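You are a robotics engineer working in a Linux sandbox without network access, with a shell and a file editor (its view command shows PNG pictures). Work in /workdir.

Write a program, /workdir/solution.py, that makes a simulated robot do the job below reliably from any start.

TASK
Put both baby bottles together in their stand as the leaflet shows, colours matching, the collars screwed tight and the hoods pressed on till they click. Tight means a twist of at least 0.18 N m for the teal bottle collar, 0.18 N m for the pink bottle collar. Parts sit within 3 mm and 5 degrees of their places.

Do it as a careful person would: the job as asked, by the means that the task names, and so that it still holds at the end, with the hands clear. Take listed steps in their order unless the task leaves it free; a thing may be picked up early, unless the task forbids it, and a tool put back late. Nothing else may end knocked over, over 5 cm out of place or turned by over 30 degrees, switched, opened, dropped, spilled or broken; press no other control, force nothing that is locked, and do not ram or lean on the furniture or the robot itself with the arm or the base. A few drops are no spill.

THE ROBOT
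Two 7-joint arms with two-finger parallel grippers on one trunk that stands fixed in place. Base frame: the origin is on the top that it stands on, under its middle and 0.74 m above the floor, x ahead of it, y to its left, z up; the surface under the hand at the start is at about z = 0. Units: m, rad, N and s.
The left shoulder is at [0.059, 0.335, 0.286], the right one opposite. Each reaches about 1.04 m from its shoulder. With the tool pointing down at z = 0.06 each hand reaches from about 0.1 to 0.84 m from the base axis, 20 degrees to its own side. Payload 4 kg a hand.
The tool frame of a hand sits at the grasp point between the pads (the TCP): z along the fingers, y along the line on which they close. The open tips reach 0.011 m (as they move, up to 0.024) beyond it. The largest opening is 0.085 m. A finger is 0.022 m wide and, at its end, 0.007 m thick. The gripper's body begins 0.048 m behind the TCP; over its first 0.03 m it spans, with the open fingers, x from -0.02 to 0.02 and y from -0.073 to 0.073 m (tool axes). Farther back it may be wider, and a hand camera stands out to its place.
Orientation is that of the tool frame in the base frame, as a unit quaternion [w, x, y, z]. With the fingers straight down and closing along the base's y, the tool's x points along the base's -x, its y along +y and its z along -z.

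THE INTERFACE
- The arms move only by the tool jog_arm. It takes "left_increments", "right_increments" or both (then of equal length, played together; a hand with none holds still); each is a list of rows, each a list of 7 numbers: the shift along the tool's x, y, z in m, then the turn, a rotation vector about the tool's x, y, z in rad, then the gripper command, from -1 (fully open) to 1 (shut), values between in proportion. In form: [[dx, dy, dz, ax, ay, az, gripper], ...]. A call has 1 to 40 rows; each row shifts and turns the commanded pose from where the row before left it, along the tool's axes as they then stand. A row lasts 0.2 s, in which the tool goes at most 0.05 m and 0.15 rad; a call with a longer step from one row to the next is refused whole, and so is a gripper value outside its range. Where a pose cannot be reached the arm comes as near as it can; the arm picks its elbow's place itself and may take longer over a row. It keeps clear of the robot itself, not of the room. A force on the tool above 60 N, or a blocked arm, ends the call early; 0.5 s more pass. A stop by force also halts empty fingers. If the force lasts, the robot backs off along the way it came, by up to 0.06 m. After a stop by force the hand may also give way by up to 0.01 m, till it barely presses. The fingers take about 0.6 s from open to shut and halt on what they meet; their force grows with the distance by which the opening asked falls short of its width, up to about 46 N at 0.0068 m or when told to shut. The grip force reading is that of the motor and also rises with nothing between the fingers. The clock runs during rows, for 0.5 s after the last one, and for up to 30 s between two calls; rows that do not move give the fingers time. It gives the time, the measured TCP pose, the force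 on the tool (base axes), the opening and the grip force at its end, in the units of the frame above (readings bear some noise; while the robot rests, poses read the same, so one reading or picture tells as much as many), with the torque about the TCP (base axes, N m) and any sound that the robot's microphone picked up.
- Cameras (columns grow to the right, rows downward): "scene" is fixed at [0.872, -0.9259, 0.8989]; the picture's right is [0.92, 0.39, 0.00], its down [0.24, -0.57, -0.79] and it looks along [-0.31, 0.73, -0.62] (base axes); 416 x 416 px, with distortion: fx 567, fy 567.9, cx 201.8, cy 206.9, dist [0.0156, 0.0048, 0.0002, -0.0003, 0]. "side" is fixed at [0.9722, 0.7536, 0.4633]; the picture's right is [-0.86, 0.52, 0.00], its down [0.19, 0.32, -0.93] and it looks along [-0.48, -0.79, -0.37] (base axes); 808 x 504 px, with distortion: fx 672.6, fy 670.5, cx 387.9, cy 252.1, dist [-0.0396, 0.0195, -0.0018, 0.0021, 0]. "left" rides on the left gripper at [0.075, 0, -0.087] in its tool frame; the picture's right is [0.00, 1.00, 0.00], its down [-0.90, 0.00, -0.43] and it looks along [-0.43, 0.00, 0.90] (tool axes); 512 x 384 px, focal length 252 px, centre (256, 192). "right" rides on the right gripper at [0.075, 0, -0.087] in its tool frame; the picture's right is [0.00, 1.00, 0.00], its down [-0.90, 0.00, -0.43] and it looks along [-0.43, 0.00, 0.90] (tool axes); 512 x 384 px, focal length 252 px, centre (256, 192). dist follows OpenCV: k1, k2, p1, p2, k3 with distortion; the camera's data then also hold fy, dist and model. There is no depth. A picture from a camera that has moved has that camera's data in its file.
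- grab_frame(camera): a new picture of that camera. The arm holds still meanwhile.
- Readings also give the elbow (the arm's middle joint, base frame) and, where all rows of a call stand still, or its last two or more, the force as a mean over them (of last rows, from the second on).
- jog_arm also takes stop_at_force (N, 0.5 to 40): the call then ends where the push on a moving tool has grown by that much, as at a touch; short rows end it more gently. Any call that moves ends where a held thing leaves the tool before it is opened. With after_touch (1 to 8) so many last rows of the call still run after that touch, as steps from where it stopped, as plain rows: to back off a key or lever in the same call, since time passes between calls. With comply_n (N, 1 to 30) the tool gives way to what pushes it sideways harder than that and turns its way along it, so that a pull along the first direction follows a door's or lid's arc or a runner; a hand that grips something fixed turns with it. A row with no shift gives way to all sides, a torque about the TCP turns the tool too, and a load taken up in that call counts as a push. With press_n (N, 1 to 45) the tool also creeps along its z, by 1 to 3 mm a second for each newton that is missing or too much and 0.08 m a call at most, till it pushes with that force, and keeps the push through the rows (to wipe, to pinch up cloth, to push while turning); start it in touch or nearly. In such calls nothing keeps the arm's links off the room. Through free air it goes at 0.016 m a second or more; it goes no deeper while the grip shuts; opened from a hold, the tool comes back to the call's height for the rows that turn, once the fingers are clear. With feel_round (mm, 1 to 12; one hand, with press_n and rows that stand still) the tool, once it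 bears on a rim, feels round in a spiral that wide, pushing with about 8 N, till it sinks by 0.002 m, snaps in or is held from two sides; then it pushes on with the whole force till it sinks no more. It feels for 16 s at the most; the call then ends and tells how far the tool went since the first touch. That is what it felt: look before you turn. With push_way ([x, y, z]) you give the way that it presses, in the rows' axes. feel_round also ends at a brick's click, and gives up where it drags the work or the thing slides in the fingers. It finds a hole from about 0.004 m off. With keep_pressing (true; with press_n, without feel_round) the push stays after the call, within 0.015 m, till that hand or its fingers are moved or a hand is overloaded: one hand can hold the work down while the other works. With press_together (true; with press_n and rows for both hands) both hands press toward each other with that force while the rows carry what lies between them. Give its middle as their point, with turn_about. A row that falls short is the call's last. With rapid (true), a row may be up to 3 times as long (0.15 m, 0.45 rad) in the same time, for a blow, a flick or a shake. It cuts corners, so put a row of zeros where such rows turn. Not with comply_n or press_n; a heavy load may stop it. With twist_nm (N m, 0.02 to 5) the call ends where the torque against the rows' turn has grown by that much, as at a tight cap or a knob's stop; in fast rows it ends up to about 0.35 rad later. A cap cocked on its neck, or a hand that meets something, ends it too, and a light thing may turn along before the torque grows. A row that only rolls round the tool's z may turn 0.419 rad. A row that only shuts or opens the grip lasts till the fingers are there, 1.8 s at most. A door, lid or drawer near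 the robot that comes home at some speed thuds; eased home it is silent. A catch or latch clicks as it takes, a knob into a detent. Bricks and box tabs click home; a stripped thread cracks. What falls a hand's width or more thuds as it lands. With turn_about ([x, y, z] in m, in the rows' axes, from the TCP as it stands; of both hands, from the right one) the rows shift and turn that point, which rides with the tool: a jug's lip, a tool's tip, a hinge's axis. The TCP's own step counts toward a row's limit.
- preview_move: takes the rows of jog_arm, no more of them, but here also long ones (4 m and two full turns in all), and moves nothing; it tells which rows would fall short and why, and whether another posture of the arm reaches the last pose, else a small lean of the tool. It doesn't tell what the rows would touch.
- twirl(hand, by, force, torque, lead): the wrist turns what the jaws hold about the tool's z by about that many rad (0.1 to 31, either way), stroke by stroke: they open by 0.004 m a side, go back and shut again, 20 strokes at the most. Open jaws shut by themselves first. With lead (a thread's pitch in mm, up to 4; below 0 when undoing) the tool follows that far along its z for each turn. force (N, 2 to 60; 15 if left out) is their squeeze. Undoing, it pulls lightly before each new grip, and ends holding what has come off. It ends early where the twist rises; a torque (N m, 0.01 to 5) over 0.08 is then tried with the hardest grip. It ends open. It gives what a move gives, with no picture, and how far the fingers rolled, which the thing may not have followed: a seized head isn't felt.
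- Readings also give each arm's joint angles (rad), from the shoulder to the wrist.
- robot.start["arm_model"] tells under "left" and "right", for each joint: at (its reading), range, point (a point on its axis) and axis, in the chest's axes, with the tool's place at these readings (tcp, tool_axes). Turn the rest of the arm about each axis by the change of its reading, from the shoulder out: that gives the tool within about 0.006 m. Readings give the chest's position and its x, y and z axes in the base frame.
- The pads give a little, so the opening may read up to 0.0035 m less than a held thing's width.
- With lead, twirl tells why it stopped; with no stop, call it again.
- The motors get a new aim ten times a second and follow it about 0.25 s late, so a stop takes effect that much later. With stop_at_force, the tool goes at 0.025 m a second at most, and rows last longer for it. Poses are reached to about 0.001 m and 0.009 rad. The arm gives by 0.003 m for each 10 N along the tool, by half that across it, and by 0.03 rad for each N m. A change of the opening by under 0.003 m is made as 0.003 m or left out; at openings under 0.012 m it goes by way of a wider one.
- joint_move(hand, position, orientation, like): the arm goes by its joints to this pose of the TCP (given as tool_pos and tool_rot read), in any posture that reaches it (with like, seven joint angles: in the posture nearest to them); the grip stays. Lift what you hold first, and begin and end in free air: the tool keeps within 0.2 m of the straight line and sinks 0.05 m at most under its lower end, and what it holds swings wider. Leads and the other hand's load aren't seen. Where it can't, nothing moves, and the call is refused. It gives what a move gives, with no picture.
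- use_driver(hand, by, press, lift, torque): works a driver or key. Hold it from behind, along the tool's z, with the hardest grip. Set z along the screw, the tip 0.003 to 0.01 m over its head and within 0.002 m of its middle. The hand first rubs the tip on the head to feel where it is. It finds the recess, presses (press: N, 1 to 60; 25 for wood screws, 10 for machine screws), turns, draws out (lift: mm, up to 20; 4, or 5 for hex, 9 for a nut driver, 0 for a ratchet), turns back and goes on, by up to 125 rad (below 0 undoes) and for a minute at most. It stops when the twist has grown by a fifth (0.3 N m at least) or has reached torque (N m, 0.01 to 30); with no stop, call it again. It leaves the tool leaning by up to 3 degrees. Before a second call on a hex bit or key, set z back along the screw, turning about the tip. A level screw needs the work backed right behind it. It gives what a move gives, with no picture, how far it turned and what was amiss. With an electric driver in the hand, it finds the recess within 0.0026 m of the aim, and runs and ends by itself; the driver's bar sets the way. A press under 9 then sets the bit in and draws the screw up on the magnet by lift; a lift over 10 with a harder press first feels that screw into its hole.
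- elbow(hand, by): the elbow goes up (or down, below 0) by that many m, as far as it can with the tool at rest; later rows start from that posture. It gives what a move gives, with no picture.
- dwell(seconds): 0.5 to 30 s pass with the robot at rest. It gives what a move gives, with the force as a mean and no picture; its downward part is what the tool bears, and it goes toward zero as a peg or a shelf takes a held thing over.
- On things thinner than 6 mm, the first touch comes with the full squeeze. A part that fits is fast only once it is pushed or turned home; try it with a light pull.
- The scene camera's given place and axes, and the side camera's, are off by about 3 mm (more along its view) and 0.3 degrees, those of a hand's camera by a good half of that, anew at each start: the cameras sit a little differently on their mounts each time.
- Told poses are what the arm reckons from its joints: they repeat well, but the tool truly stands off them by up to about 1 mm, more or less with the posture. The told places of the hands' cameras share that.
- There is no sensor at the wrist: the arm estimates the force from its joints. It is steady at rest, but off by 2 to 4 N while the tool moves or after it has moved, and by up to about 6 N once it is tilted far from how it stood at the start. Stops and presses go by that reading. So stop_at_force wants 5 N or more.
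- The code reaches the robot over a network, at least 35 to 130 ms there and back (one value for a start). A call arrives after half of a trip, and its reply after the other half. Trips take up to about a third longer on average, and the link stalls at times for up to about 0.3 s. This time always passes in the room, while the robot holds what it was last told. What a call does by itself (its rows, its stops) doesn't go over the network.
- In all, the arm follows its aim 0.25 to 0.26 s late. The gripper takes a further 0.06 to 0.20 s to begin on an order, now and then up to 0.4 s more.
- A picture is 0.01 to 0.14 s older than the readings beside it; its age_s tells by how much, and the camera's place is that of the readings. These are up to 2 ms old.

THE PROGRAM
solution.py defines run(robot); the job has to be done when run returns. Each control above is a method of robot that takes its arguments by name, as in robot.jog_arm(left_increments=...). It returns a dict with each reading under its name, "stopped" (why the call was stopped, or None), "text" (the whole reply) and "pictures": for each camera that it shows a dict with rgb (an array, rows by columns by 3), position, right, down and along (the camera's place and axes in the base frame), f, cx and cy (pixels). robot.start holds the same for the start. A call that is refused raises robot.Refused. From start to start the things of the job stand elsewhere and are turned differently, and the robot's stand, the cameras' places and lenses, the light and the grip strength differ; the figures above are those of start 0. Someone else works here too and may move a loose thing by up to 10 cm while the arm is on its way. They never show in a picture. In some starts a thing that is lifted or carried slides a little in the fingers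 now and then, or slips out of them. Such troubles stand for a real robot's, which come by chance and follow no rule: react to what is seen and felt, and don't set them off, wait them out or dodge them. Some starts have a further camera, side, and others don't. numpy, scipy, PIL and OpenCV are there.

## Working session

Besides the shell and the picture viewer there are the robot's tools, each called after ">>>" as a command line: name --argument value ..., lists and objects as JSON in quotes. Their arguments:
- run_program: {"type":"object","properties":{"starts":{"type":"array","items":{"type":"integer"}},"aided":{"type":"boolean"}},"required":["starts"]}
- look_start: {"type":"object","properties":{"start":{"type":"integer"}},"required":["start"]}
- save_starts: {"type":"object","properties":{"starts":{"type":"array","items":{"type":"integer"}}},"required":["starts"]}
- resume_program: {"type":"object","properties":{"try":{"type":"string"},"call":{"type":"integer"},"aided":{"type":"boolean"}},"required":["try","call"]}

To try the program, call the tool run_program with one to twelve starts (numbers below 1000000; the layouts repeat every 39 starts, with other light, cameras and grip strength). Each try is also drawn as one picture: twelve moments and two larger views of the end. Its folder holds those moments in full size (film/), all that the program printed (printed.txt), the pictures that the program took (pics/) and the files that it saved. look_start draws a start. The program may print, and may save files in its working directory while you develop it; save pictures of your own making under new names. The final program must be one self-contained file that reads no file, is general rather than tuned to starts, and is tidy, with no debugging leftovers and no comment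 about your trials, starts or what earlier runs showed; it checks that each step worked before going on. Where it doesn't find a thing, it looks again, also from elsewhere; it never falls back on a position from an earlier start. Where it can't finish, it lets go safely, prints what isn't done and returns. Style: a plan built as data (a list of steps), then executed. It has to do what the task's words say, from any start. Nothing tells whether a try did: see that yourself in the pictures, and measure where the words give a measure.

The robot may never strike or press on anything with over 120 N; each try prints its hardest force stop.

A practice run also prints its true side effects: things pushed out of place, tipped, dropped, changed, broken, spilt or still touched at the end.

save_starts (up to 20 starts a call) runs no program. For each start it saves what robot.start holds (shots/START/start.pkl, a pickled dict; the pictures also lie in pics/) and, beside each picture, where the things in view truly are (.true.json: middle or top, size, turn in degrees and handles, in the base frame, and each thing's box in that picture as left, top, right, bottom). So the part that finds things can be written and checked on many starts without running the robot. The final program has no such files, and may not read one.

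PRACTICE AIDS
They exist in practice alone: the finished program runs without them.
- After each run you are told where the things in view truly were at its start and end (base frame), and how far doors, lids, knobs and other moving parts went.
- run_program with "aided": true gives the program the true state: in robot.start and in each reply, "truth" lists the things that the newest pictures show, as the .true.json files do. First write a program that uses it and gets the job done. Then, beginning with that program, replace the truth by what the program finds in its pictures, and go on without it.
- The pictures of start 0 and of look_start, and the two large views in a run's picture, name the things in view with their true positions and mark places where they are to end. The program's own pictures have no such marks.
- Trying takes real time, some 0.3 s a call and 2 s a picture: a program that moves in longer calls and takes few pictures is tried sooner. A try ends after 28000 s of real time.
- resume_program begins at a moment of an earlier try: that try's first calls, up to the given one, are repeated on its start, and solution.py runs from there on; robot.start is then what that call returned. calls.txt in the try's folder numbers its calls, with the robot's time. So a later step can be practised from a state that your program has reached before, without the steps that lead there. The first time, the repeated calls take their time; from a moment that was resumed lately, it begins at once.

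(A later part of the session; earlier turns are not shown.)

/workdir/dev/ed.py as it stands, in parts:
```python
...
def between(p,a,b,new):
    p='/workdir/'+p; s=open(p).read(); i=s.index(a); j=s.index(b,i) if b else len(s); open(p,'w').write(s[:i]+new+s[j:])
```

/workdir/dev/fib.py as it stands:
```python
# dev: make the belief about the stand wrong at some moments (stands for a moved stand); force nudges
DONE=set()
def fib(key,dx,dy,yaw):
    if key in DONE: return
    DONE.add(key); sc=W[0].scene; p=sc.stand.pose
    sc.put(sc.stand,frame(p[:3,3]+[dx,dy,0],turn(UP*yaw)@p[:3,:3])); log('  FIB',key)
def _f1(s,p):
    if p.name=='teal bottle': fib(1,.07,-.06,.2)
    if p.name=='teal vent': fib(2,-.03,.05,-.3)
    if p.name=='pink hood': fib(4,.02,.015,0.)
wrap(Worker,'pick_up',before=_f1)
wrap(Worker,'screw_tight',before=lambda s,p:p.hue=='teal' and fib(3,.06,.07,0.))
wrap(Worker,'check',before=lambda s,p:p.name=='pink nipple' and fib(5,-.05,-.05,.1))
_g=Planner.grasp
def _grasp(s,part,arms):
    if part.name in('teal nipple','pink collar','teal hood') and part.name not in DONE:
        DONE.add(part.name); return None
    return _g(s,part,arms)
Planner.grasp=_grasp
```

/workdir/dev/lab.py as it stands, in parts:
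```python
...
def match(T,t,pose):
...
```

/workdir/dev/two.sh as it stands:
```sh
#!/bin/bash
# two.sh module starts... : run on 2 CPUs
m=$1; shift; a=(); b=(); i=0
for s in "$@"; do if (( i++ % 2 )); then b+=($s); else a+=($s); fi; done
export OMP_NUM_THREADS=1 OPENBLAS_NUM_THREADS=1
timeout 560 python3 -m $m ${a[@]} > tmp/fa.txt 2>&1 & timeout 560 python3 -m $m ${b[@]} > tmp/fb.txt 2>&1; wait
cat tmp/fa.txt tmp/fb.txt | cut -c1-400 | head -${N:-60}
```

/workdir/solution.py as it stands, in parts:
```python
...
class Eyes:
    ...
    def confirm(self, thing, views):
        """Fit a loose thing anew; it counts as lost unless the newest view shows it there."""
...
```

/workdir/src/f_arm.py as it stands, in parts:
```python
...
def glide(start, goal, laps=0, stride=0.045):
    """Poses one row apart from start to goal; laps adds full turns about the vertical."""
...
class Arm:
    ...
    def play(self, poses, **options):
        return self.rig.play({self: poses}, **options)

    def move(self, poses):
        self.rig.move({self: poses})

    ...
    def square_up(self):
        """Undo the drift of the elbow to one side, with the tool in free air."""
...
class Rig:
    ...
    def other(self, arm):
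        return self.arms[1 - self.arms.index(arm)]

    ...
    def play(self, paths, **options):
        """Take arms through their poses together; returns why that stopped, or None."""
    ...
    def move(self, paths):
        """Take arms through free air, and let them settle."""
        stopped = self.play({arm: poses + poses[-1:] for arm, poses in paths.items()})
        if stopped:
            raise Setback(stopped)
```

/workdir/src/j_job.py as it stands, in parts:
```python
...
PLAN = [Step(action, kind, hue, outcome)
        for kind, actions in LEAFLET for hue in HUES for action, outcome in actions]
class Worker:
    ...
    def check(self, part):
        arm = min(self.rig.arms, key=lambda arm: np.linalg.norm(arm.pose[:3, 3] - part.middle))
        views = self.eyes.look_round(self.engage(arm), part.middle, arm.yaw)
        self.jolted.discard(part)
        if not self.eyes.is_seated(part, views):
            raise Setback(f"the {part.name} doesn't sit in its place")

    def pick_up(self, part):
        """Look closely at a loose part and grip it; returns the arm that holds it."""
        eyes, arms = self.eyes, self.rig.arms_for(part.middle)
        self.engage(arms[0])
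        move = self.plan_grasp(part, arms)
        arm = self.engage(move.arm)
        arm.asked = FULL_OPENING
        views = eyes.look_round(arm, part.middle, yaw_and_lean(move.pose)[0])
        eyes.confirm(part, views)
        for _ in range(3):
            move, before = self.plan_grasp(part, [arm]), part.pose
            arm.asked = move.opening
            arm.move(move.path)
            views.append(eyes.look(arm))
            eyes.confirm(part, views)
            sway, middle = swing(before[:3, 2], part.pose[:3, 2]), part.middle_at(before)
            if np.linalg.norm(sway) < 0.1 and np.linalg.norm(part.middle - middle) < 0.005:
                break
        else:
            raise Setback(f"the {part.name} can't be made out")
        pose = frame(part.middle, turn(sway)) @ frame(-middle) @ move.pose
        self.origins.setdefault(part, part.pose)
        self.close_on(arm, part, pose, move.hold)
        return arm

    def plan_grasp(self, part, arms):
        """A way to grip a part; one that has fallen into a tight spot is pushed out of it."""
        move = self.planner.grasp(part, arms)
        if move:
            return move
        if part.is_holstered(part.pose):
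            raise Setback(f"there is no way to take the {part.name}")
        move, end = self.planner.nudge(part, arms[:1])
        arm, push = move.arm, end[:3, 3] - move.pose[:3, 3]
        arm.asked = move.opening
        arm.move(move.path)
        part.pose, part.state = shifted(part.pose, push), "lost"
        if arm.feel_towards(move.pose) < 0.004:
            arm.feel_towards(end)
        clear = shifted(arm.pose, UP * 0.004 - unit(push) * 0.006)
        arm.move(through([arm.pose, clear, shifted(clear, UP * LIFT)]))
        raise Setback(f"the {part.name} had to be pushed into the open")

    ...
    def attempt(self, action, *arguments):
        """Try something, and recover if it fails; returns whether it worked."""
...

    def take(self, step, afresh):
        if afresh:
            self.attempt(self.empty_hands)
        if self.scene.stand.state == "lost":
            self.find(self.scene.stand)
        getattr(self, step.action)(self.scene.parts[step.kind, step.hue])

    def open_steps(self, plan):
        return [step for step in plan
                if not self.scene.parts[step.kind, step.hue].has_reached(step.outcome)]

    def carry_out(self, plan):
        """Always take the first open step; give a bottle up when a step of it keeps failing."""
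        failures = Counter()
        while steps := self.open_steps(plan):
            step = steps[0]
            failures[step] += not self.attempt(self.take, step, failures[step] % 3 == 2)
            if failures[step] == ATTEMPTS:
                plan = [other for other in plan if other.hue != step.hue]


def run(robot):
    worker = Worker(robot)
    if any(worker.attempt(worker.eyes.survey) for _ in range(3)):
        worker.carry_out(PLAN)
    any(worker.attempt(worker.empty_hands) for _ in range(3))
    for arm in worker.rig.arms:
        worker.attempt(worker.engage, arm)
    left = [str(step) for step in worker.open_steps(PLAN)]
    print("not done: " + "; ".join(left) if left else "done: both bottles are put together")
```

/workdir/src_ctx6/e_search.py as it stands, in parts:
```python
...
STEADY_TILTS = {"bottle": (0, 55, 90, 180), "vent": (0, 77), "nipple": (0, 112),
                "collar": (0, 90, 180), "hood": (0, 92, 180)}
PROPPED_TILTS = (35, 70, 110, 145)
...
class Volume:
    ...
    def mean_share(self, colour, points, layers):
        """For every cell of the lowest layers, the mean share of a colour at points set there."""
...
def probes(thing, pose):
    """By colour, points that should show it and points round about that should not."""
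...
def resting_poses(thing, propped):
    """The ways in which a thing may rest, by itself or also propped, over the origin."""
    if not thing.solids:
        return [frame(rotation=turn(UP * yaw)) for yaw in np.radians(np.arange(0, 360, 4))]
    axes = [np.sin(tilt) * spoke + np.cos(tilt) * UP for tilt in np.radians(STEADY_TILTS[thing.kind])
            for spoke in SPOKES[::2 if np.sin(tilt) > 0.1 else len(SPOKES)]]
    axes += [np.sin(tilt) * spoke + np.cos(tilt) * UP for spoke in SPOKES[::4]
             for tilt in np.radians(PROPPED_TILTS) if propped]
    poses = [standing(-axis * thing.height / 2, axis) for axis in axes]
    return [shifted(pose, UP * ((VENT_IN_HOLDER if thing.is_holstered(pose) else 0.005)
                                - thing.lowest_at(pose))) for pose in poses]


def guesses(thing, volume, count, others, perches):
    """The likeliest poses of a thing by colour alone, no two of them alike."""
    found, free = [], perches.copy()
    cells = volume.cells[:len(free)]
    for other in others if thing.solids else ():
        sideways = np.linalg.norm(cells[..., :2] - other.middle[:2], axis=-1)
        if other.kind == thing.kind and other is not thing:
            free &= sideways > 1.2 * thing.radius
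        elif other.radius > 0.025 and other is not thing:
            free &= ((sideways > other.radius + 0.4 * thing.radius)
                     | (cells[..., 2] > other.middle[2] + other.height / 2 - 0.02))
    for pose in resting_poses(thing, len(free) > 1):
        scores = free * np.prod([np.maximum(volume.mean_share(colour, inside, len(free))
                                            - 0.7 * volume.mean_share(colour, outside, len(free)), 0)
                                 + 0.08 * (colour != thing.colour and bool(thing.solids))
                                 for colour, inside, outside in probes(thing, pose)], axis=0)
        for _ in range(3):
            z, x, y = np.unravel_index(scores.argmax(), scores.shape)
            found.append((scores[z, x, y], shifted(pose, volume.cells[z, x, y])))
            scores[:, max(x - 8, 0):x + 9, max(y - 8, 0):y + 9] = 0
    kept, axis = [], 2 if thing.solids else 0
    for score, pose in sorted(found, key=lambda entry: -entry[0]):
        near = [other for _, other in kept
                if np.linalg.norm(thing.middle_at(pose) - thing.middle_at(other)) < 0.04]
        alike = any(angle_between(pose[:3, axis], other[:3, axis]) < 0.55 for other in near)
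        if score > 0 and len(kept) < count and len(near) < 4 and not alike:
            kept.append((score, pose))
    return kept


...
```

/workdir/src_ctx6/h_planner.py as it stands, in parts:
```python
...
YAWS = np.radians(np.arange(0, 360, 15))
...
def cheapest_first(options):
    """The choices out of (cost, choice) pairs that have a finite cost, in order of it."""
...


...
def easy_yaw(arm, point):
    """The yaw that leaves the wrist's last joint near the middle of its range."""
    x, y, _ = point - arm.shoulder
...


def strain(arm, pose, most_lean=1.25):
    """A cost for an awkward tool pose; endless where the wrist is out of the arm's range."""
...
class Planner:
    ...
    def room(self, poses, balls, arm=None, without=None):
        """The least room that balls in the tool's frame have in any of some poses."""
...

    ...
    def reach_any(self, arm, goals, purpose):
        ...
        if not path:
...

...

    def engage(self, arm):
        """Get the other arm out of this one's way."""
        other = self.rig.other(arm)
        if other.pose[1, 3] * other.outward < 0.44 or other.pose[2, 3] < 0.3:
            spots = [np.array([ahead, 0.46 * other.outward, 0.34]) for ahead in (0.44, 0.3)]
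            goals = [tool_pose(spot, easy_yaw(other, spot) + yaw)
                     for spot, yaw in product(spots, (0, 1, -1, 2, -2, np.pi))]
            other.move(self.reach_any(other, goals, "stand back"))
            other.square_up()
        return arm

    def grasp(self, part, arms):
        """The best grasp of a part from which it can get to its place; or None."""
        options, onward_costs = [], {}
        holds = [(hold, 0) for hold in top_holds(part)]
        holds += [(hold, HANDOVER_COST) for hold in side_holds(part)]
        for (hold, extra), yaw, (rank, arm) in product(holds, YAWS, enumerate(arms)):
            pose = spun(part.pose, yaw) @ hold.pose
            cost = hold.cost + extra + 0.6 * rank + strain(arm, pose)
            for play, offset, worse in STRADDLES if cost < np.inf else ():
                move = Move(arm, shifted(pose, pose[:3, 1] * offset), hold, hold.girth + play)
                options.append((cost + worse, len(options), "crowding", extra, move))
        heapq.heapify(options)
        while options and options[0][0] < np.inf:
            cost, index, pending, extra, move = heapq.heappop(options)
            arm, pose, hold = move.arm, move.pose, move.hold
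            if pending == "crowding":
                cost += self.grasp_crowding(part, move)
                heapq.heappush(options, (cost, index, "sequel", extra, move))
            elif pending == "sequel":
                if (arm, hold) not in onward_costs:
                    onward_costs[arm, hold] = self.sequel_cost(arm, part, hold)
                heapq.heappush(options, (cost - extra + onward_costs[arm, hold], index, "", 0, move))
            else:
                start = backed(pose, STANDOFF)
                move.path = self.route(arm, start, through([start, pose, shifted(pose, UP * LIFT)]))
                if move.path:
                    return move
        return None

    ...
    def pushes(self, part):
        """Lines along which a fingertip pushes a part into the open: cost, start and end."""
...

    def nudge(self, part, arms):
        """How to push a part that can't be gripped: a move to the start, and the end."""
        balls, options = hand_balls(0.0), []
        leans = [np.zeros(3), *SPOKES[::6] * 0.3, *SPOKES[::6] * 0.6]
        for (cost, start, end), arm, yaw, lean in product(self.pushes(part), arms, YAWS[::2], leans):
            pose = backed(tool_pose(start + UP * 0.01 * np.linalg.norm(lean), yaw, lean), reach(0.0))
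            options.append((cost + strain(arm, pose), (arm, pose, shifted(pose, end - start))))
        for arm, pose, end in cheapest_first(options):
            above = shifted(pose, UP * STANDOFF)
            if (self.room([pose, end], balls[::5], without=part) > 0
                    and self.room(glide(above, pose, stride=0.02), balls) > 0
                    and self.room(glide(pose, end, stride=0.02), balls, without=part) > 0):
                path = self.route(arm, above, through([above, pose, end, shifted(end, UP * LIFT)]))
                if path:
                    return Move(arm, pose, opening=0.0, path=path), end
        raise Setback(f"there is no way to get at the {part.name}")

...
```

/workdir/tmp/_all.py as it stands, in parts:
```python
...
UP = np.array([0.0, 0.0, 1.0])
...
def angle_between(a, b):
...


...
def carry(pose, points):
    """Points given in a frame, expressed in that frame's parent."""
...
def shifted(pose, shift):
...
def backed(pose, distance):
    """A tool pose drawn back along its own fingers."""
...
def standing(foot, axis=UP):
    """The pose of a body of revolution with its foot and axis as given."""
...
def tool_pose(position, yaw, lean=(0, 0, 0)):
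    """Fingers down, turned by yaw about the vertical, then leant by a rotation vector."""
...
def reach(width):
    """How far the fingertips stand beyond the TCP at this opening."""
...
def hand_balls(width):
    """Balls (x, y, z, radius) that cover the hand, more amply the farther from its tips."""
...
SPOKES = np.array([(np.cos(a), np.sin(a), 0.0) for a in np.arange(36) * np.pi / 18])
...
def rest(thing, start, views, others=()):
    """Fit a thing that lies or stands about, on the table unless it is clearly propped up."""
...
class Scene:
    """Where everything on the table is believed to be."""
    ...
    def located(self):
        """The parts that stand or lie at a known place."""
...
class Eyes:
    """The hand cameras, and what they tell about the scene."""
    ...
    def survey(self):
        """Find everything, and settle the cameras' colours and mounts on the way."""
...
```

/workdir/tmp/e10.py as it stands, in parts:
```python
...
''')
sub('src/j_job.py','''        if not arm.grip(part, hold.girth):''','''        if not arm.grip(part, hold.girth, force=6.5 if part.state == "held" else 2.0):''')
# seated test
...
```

```bash
cd /workdir && python3 - <<'E'
from dev.ed import *
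sub('src/j_job.py','''        self.jolted.discard(part)
        if not self.eyes''','''        self.eyes.confirm(self.scene.stand, views)
        self.jolted.discard(part)
        if not self.eyes''')
E
python3 build.py; awk 'length>100{print FILENAME":"FNR": "$0}' src/*.py; python3 - <<'E'
import ast,re
s=open('/workdir/solution.py').read(); t=ast.parse(s); names=set()
for n in ast.walk(t):
    if isinstance(n,(ast.FunctionDef,ast.ClassDef)): names.add(n.name)
    if isinstance(n,ast.Name) and isinstance(n.ctx,ast.Store): names.add(n.id)
    if isinstance(n,ast.Attribute) and isinstance(n.ctx,ast.Store): names.add(n.attr)
    if isinstance(n,ast.alias): names.add(n.asname or n.name)
print([n for n in names if len(re.findall(r'\b'+n+r'\b',s))<2])
for f in ast.walk(t):
    if isinstance(f,ast.FunctionDef):
        st={n.id for n in ast.walk(f) if isinstance(n,ast.Name) and isinstance(n.ctx,ast.Store)}|{a.arg for a in f.args.args}
        ld={n.id for n in ast.walk(f) if isinstance(n,ast.Name) and isinstance(n.ctx,ast.Load)}
        if st-ld-{'_'}: print(f.name,st-ld-{'_'})
E
python3 -m pyflakes solution.py 2>&1 | head -3; cat build.py
```

```text
2174 lines
src/e_search.py:70:     axes = [np.sin(tilt) * spoke + np.cos(tilt) * UP for tilt in np.radians(STEADY_TILTS[thing.kind])
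src/e_search.py:92:                                             - 0.7 * volume.mean_share(colour, outside, len(free)), 0)
src/h_planner.py:111:     return np.vstack([carry(backed(pose, back), hand_balls(width)[:, :3]) for width, back in stages])
src/h_planner.py:231:             cost = strain(arm, goal) + 0.3 * abs(bearing) - 1.5 * abs(sight @ closing) + 6 * distance
src/h_planner.py:279:                 heapq.heappush(options, (cost - extra + onward_costs[arm, hold], index, "", 0, move))
src/h_planner.py:292:         blocked = cost == np.inf or self.room([pose], hand_balls(move.hold.girth), without=part) < -0.002
src/h_planner.py:321:         for (cost, start, end), arm, yaw, lean in product(self.pushes(part), arms, YAWS[::2], leans):
src/h_planner.py:322:             pose = backed(tool_pose(start + UP * 0.01 * np.linalg.norm(lean), yaw, lean), reach(0.0))
src/j_job.py:310:                 arm.play(glide(arm.pose, clear, stride=0.02) + glide(clear, shifted(clear, UP * 0.06)))
['__str__', '__post_init__']
python3.13: No module named pyflakes
import sys,glob
src='\n\n'.join(open(f).read() for f in sorted(glob.glob('/workdir/src/*.py')))
for extra in sys.argv[1:]: src+='\n\n'+open(f'/workdir/dev/{extra}.py').read()
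open('/workdir/solution.py','w').write(src); compile(src,'solution.py','exec'); print(len(src.splitlines()),'lines')
```

```bash
cd /workdir && python3 - <<'E'
from dev.ed import *
between('src/e_search.py','    axes = [np.sin(tilt) * spoke + np.cos(tilt) * UP for tilt in np.radians(STEADY','    poses = [standing(-axis','''    leans = [(tilt, spoke) for tilt in np.radians(STEADY_TILTS[thing.kind])
             for spoke in SPOKES[::2 if np.sin(tilt) > 0.1 else len(SPOKES)]]
    if propped:
        leans += [(tilt, spoke) for spoke in SPOKES[::4] for tilt in np.radians(PROPPED_TILTS)]
    axes = [np.sin(tilt) * spoke + np.cos(tilt) * UP for tilt, spoke in leans]
''')
between('src/e_search.py','        scores = free * np.prod(','        for _ in range(3):','''        scores = np.float32(free)
        for colour, inside, outside in probes(thing, pose):
            here, around = (volume.mean_share(colour, points, len(free))
                            for points in (inside, outside))
            optional = colour != thing.colour and bool(thing.solids)
            scores *= np.maximum(here - 0.7 * around, 0) + 0.08 * optional
''')
sub('src/h_planner.py','''    return np.vstack([carry(backed(pose, back), hand_balls(width)[:, :3]) for width, back in stages])''','''    return np.vstack([carry(backed(pose, back), hand_balls(width)[:, :3])
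                      for width, back in stages])''')
sub('src/h_planner.py','''            cost = strain(arm, goal) + 0.3 * abs(bearing) - 1.5 * abs(sight @ closing) + 6 * distance
            options.append((cost, goal))''','''            cost = 0.3 * abs(bearing) - 1.5 * abs(sight @ closing) + 6 * distance
            options.append((cost + strain(arm, goal), goal))''')
sub('src/h_planner.py','''                heapq.heappush(options, (cost - extra + onward_costs[arm, hold], index, "", 0, move))''','''                cost += onward_costs[arm, hold] - extra
                heapq.heappush(options, (cost, index, "route", 0, move))''')
sub('src/h_planner.py','''        """The best grasp of a part from which it can get to its place; or None."""''','''        """The best grasp of a part from which it can get to its place; or None.

        Each check takes longer than the one before, so only the cheapest option gets its next.
        """''')
sub('src/h_planner.py','''        blocked = cost == np.inf or self.room([pose], hand_balls(move.hold.girth), without=part) < -0.002
        return np.inf if blocked else cost''','''        shut = hand_balls(move.hold.girth)
        return cost if cost < np.inf and self.room([pose], shut, without=part) > -0.002 else np.inf''')
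sub('src/h_planner.py','''        for (cost, start, end), arm, yaw, lean in product(self.pushes(part), arms, YAWS[::2], leans):
            pose = backed(tool_pose(start + UP * 0.01 * np.linalg.norm(lean), yaw, lean), reach(0.0))
            options.append((cost + strain(arm, pose), (arm, pose, shifted(pose, end - start))))
        for arm, pose, end in cheapest_first(options):''','''        for (cost, start, end), yaw, lean in product(self.pushes(part), YAWS[::2], leans):
            tip = start + UP * 0.01 * np.linalg.norm(lean)
            pose = backed(tool_pose(tip, yaw, lean), reach(0.0))
            options.append((cost + strain(arm, pose), (pose, shifted(pose, end - start))))
        for pose, end in cheapest_first(options):''')
sub('src/h_planner.py','def nudge(self, part, arms):','def nudge(self, part, arm):')
sub('src/j_job.py','self.planner.nudge(part, arms[:1])','self.planner.nudge(part, arms[0])')
sub('src/j_job.py','''                arm.play(glide(arm.pose, clear, stride=0.02) + glide(clear, shifted(clear, UP * 0.06)))''','''                above = shifted(clear, UP * 0.06)
                arm.play(glide(arm.pose, clear, stride=0.02) + glide(clear, above))''')
sub('src/j_job.py','''    if any(worker.attempt(worker.eyes.survey) for _ in range(3)):
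        worker.carry_out(PLAN)
    any(worker.attempt(worker.empty_hands) for _ in range(3))
    for arm in worker.rig.arms:
        worker.attempt(worker.engage, arm)
    left = [str(step) for step in worker.open_steps(PLAN)]
    print("not done: " + "; ".join(left) if left else "done: both bottles are put together")''','''    if worker.insist(worker.eyes.survey):
        worker.carry_out(PLAN)
    worker.finish()
    undone = [str(step) for step in worker.open_steps(PLAN)]
    print("not done: " + "; ".join(undone) if undone else "done: both bottles are put together")''')
sub('src/j_job.py','''    def take(self, step, afresh):
''','''    def insist(self, action, *arguments):
        return any(self.attempt(action, *arguments) for _ in range(3))

    def take(self, step, afresh):
        """Take one step; afresh, a part that is still held is first put down to be taken anew."""
''')
sub('src/j_job.py','''                plan = [other for other in plan if other.hue != step.hue]
''','''                plan = [other for other in plan if other.hue != step.hue]

    def finish(self):
        """Put down whatever is still held, and take both hands out of the way."""
        self.insist(self.empty_hands)
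        for arm in self.rig.arms:
            self.insist(self.planner.stand_back, arm)
''')
between('src/h_planner.py','    def engage(self, arm):','    def grasp(self, part, arms):','''    def stand_back(self, arm):
        """Take an arm out to its own side, high over the table."""
        if arm.pose[1, 3] * arm.outward < 0.44 or arm.pose[2, 3] < 0.3:
            spots = [np.array([ahead, 0.46 * arm.outward, 0.34]) for ahead in (0.44, 0.3)]
            goals = [tool_pose(spot, easy_yaw(arm, spot) + yaw)
                     for spot, yaw in product(spots, (0, 1, -1, 2, -2, np.pi))]
            arm.move(self.reach_any(arm, goals, "stand back"))
            arm.square_up()

    def engage(self, arm):
        """Get the other arm out of this one's way."""
        self.stand_back(self.rig.other(arm))
        return arm

''')
E
python3 build.py; awk 'length>100{print FILENAME":"FNR": "$0}' src/*.py; cat tmp/c3.py | head -40; grep -n nudge dev/*.py
```

```text
2195 lines
from dev.finds import *
import _all as A
mode=0
if mode>=1: COLOURS['honey']=Colour((-0.06,-0.022),(-0.25,-0.06),0.45,(0.009,0.035))
if mode>=2:
    COLOURS['honey']=Colour((-0.05,-0.02),(-0.27,-0.06),0.4,(0.009,0.035))
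    _rem=View.remoteness
    def rem(v,name):
        if name!='honey' or name in v.maps: return _rem(v,name)
        t,c,l=(v.maps[k] for k in('tint','cool','light')); w=(v.open>0)&(c<-.045)&(np.abs(t)<.06)&(l>.25)
        L=np.clip(l,.3,2); F=np.stack([L*0+1,L,1/L,c],-1); X,T=F[w][::7],t[w][::7]; wt=np.ones(len(T))
        for _ in range(4):
            x=np.linalg.lstsq(X*wt[:,None],T*wt,rcond=None)[0]; wt=1/(1+((T-X@x)/.008)**2)
        r=np.float32(t-F@x)
        if mode>=3:
            ww=np.float32(w&(np.abs(r)<.012)); r=r-cv2.blur(r*ww,(61,61))/(cv2.blur(ww,(61,61))+.05)
        v.maps['tint']=r; o=_rem(v,name); v.maps['tint']=t; return o
    View.remoteness=rem
FOUND=pk('data/found.pkl'); E=[]; bad=[]; G=[]
for s in all_surveys():
    V,T=survey(s); vol=Volume(V); sc=Scene()
    if s in FOUND: P=FOUND[s]['poses']; M=FOUND[s]['mounts']
    else:
        d=pk(f'runs/{all_surveys()[s]}/views.pkl'); P={k:p for k,(p,st) in d['views'][20 if d['views'][10]['things']['stand'][0] is not None and d['views'][10]['call']==17 and d['views'][11]['call']==18 else 10]['things'].items() if p is not None}; M=d['mounts']
    for t in [sc.leaflet,sc.stand,*sc.parts.values()]:
        if t.kind!='nipple' and t.name in P: sc.put(t,P[t.name])
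    vol.forget(sc.leaflet.gap(vol.cells)<.008); per=np.ones_like(vol.seen[:1],bool)
    N=[sc.parts['nipple',h] for h in HUES]
    for t in N:
        f=search(t,vol,sc.located(),per)
        if f: sc.put(t,f.pose)
    g=search(make_part('nipple','pink'),vol,sc.located(),per)
    if g: G.append((s,round(g.support,2)))
    for v in V: v.remount(M[v.side])
    for t in N:
        if t.pose is None: bad.append((s,'none')); continue
        f=rest(t,t.pose,V,sc.located()); e,x=match(T,t,f.pose); dt=tilt(f.pose)-x['tilt']
        if np.abs(e).max()>5 or abs(dt)>12: bad.append((s,e.round(0).tolist(),round(dt),round(f.support,2)))
        else: E.append([np.hypot(*e[:2]),abs(dt),f.support])
print('mode',mode,'xy/tilt/support pct',np.percentile(E,[2,50,90],axis=0).T.round(2).tolist(),'bad',bad,'ghosts',[(a,float(b)) for a,b in G if b>.5])
dev/fall.py:37:                try: m,end=w.planner.nudge(t,arms[:1]); d=(end[:3,3]-m.pose[:3,3]); w.scene.put(t,shifted(t.pose,unit(d)*(np.linalg.norm(d)-.008))); res+='>'
dev/fib.py:1:# dev: make the belief about the stand wrong at some moments (stands for a moved stand); force nudges
dev/trace.py:78:wrap(Planner,'nudge',after=lambda r,s,p,a:log('  NUDGE',r[0].arm.side,r[0].pose[:3,3],r[1][:3,3],np.degrees(yaw_and_lean(r[1])[1])))
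```

```bash
cd /workdir && sed -i 's/nudge(t,arms\[:1\])/nudge(t,arms[0])/' dev/fall.py && cat > dev/surv.py <<'E'
"""replay of the survey on stored views"""
from dev.lab import *
for s in map(int,sys.argv[1:]):
    V,T=survey(s); e=Eyes.__new__(Eyes); sc=e.scene=Scene(); e.mounts={k:np.zeros(6) for k in('left','right')}; e.balances={}
    it=iter([V,[]]); e.sweep=lambda st:next(it)
    try: e.survey()
    except Setback as x: print(s,x); continue
    bad=[]; sup=[]
    for t in [sc.stand,*sc.parts.values()]:
        if t.pose is None: bad.append(t.name+' none'); continue
        er,x=match(T,t,t.pose); dt=np.degrees(angle_between(t.pose[:3,2],UP))-x['tilt']
        sup.append((round(float(rest(t,t.pose,V,sc.located()).support),2),t.name))
        if np.abs(er).max()>4 or abs(dt)>10: bad.append(f'{t.name} {er.round(0)} {dt:.0f}')
    print(s,min(sup),*bad,flush=True)
E
time N=100 dev/two.sh dev.surv $(seq 1000 1027) 1030 1036 1042 1043 1046 | sort -n
```

```text
1000 (0.0, 'pink bottle')
1001 (0.0, 'pink bottle')
1002 (0.0, 'pink bottle')
1003 (0.0, 'pink bottle')
1004 (0.0, 'pink bottle')
1005 (0.0, 'pink bottle')
1006 (0.0, 'pink bottle') teal bottle [-3.  0. -9.] 0 teal vent [-3. -1. -5.] 3 teal collar [-4. -1. -9.] 0
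1007 (0.0, 'pink bottle')
1008 (0.0, 'pink bottle')
1009 (0.0, 'pink bottle') teal collar [ 0. -2. -9.] 0
1010 (0.0, 'pink bottle')
1011 (0.0, 'pink bottle')
1012 (0.0, 'pink bottle') teal collar [ 2.  0. -8.] 4 teal hood [ 3. -1. -6.] 5
1013 (0.0, 'pink bottle')
1014 (0.0, 'pink bottle')
1015 (0.0, 'pink bottle')
1016 (0.0, 'pink bottle')
1017 (0.0, 'pink bottle')
1018 (0.0, 'pink bottle')
1019 (0.0, 'pink bottle')
1020 (0.0, 'pink bottle')
1021 (0.0, 'pink bottle') teal hood [-2.  5.  8.] -3
1022 (0.0, 'pink bottle')
1023 (0.0, 'pink bottle')
1024 (0.0, 'pink bottle') teal hood [ 1. -4. -2.] 14
1025 (0.0, 'pink bottle')
1026 (0.0, 'pink bottle')
1027 (0.0, 'pink bottle')
1030 (0.0, 'pink bottle')
1036 (0.0, 'pink bottle')
1042 (0.0, 'pink bottle')
1043 (0.0, 'pink bottle')
1046 (0.0, 'pink bottle')
real	1m43.450s
user	3m13.266s
sys	0m5.964s
```

```bash
cd /workdir && dev/two.sh dev.fake 0 9 11 28 | sort -n; SEED=3 K="hood nipple" dev/two.sh dev.fall 5 20 | cut -c1-200
```

```text
0 t385 cpu15 
9 t401 cpu15 pbottle:l sl90 ln2 op20; HANDOVER sl0 hz0.0 ln46/44
11 t398 cpu16 tnipple:l sl24 ln6 op20; phood:l sl36 ln23 op20
28 t380 cpu17 tbottle:r sl56 ln6 op20; bottle hz0.1 m0.15
5 hood:ok nipple:ok
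20 hood:ok nipple:ok
```

```bash
cd /workdir && python3 build.py trace
```

```text
2291 lines
```

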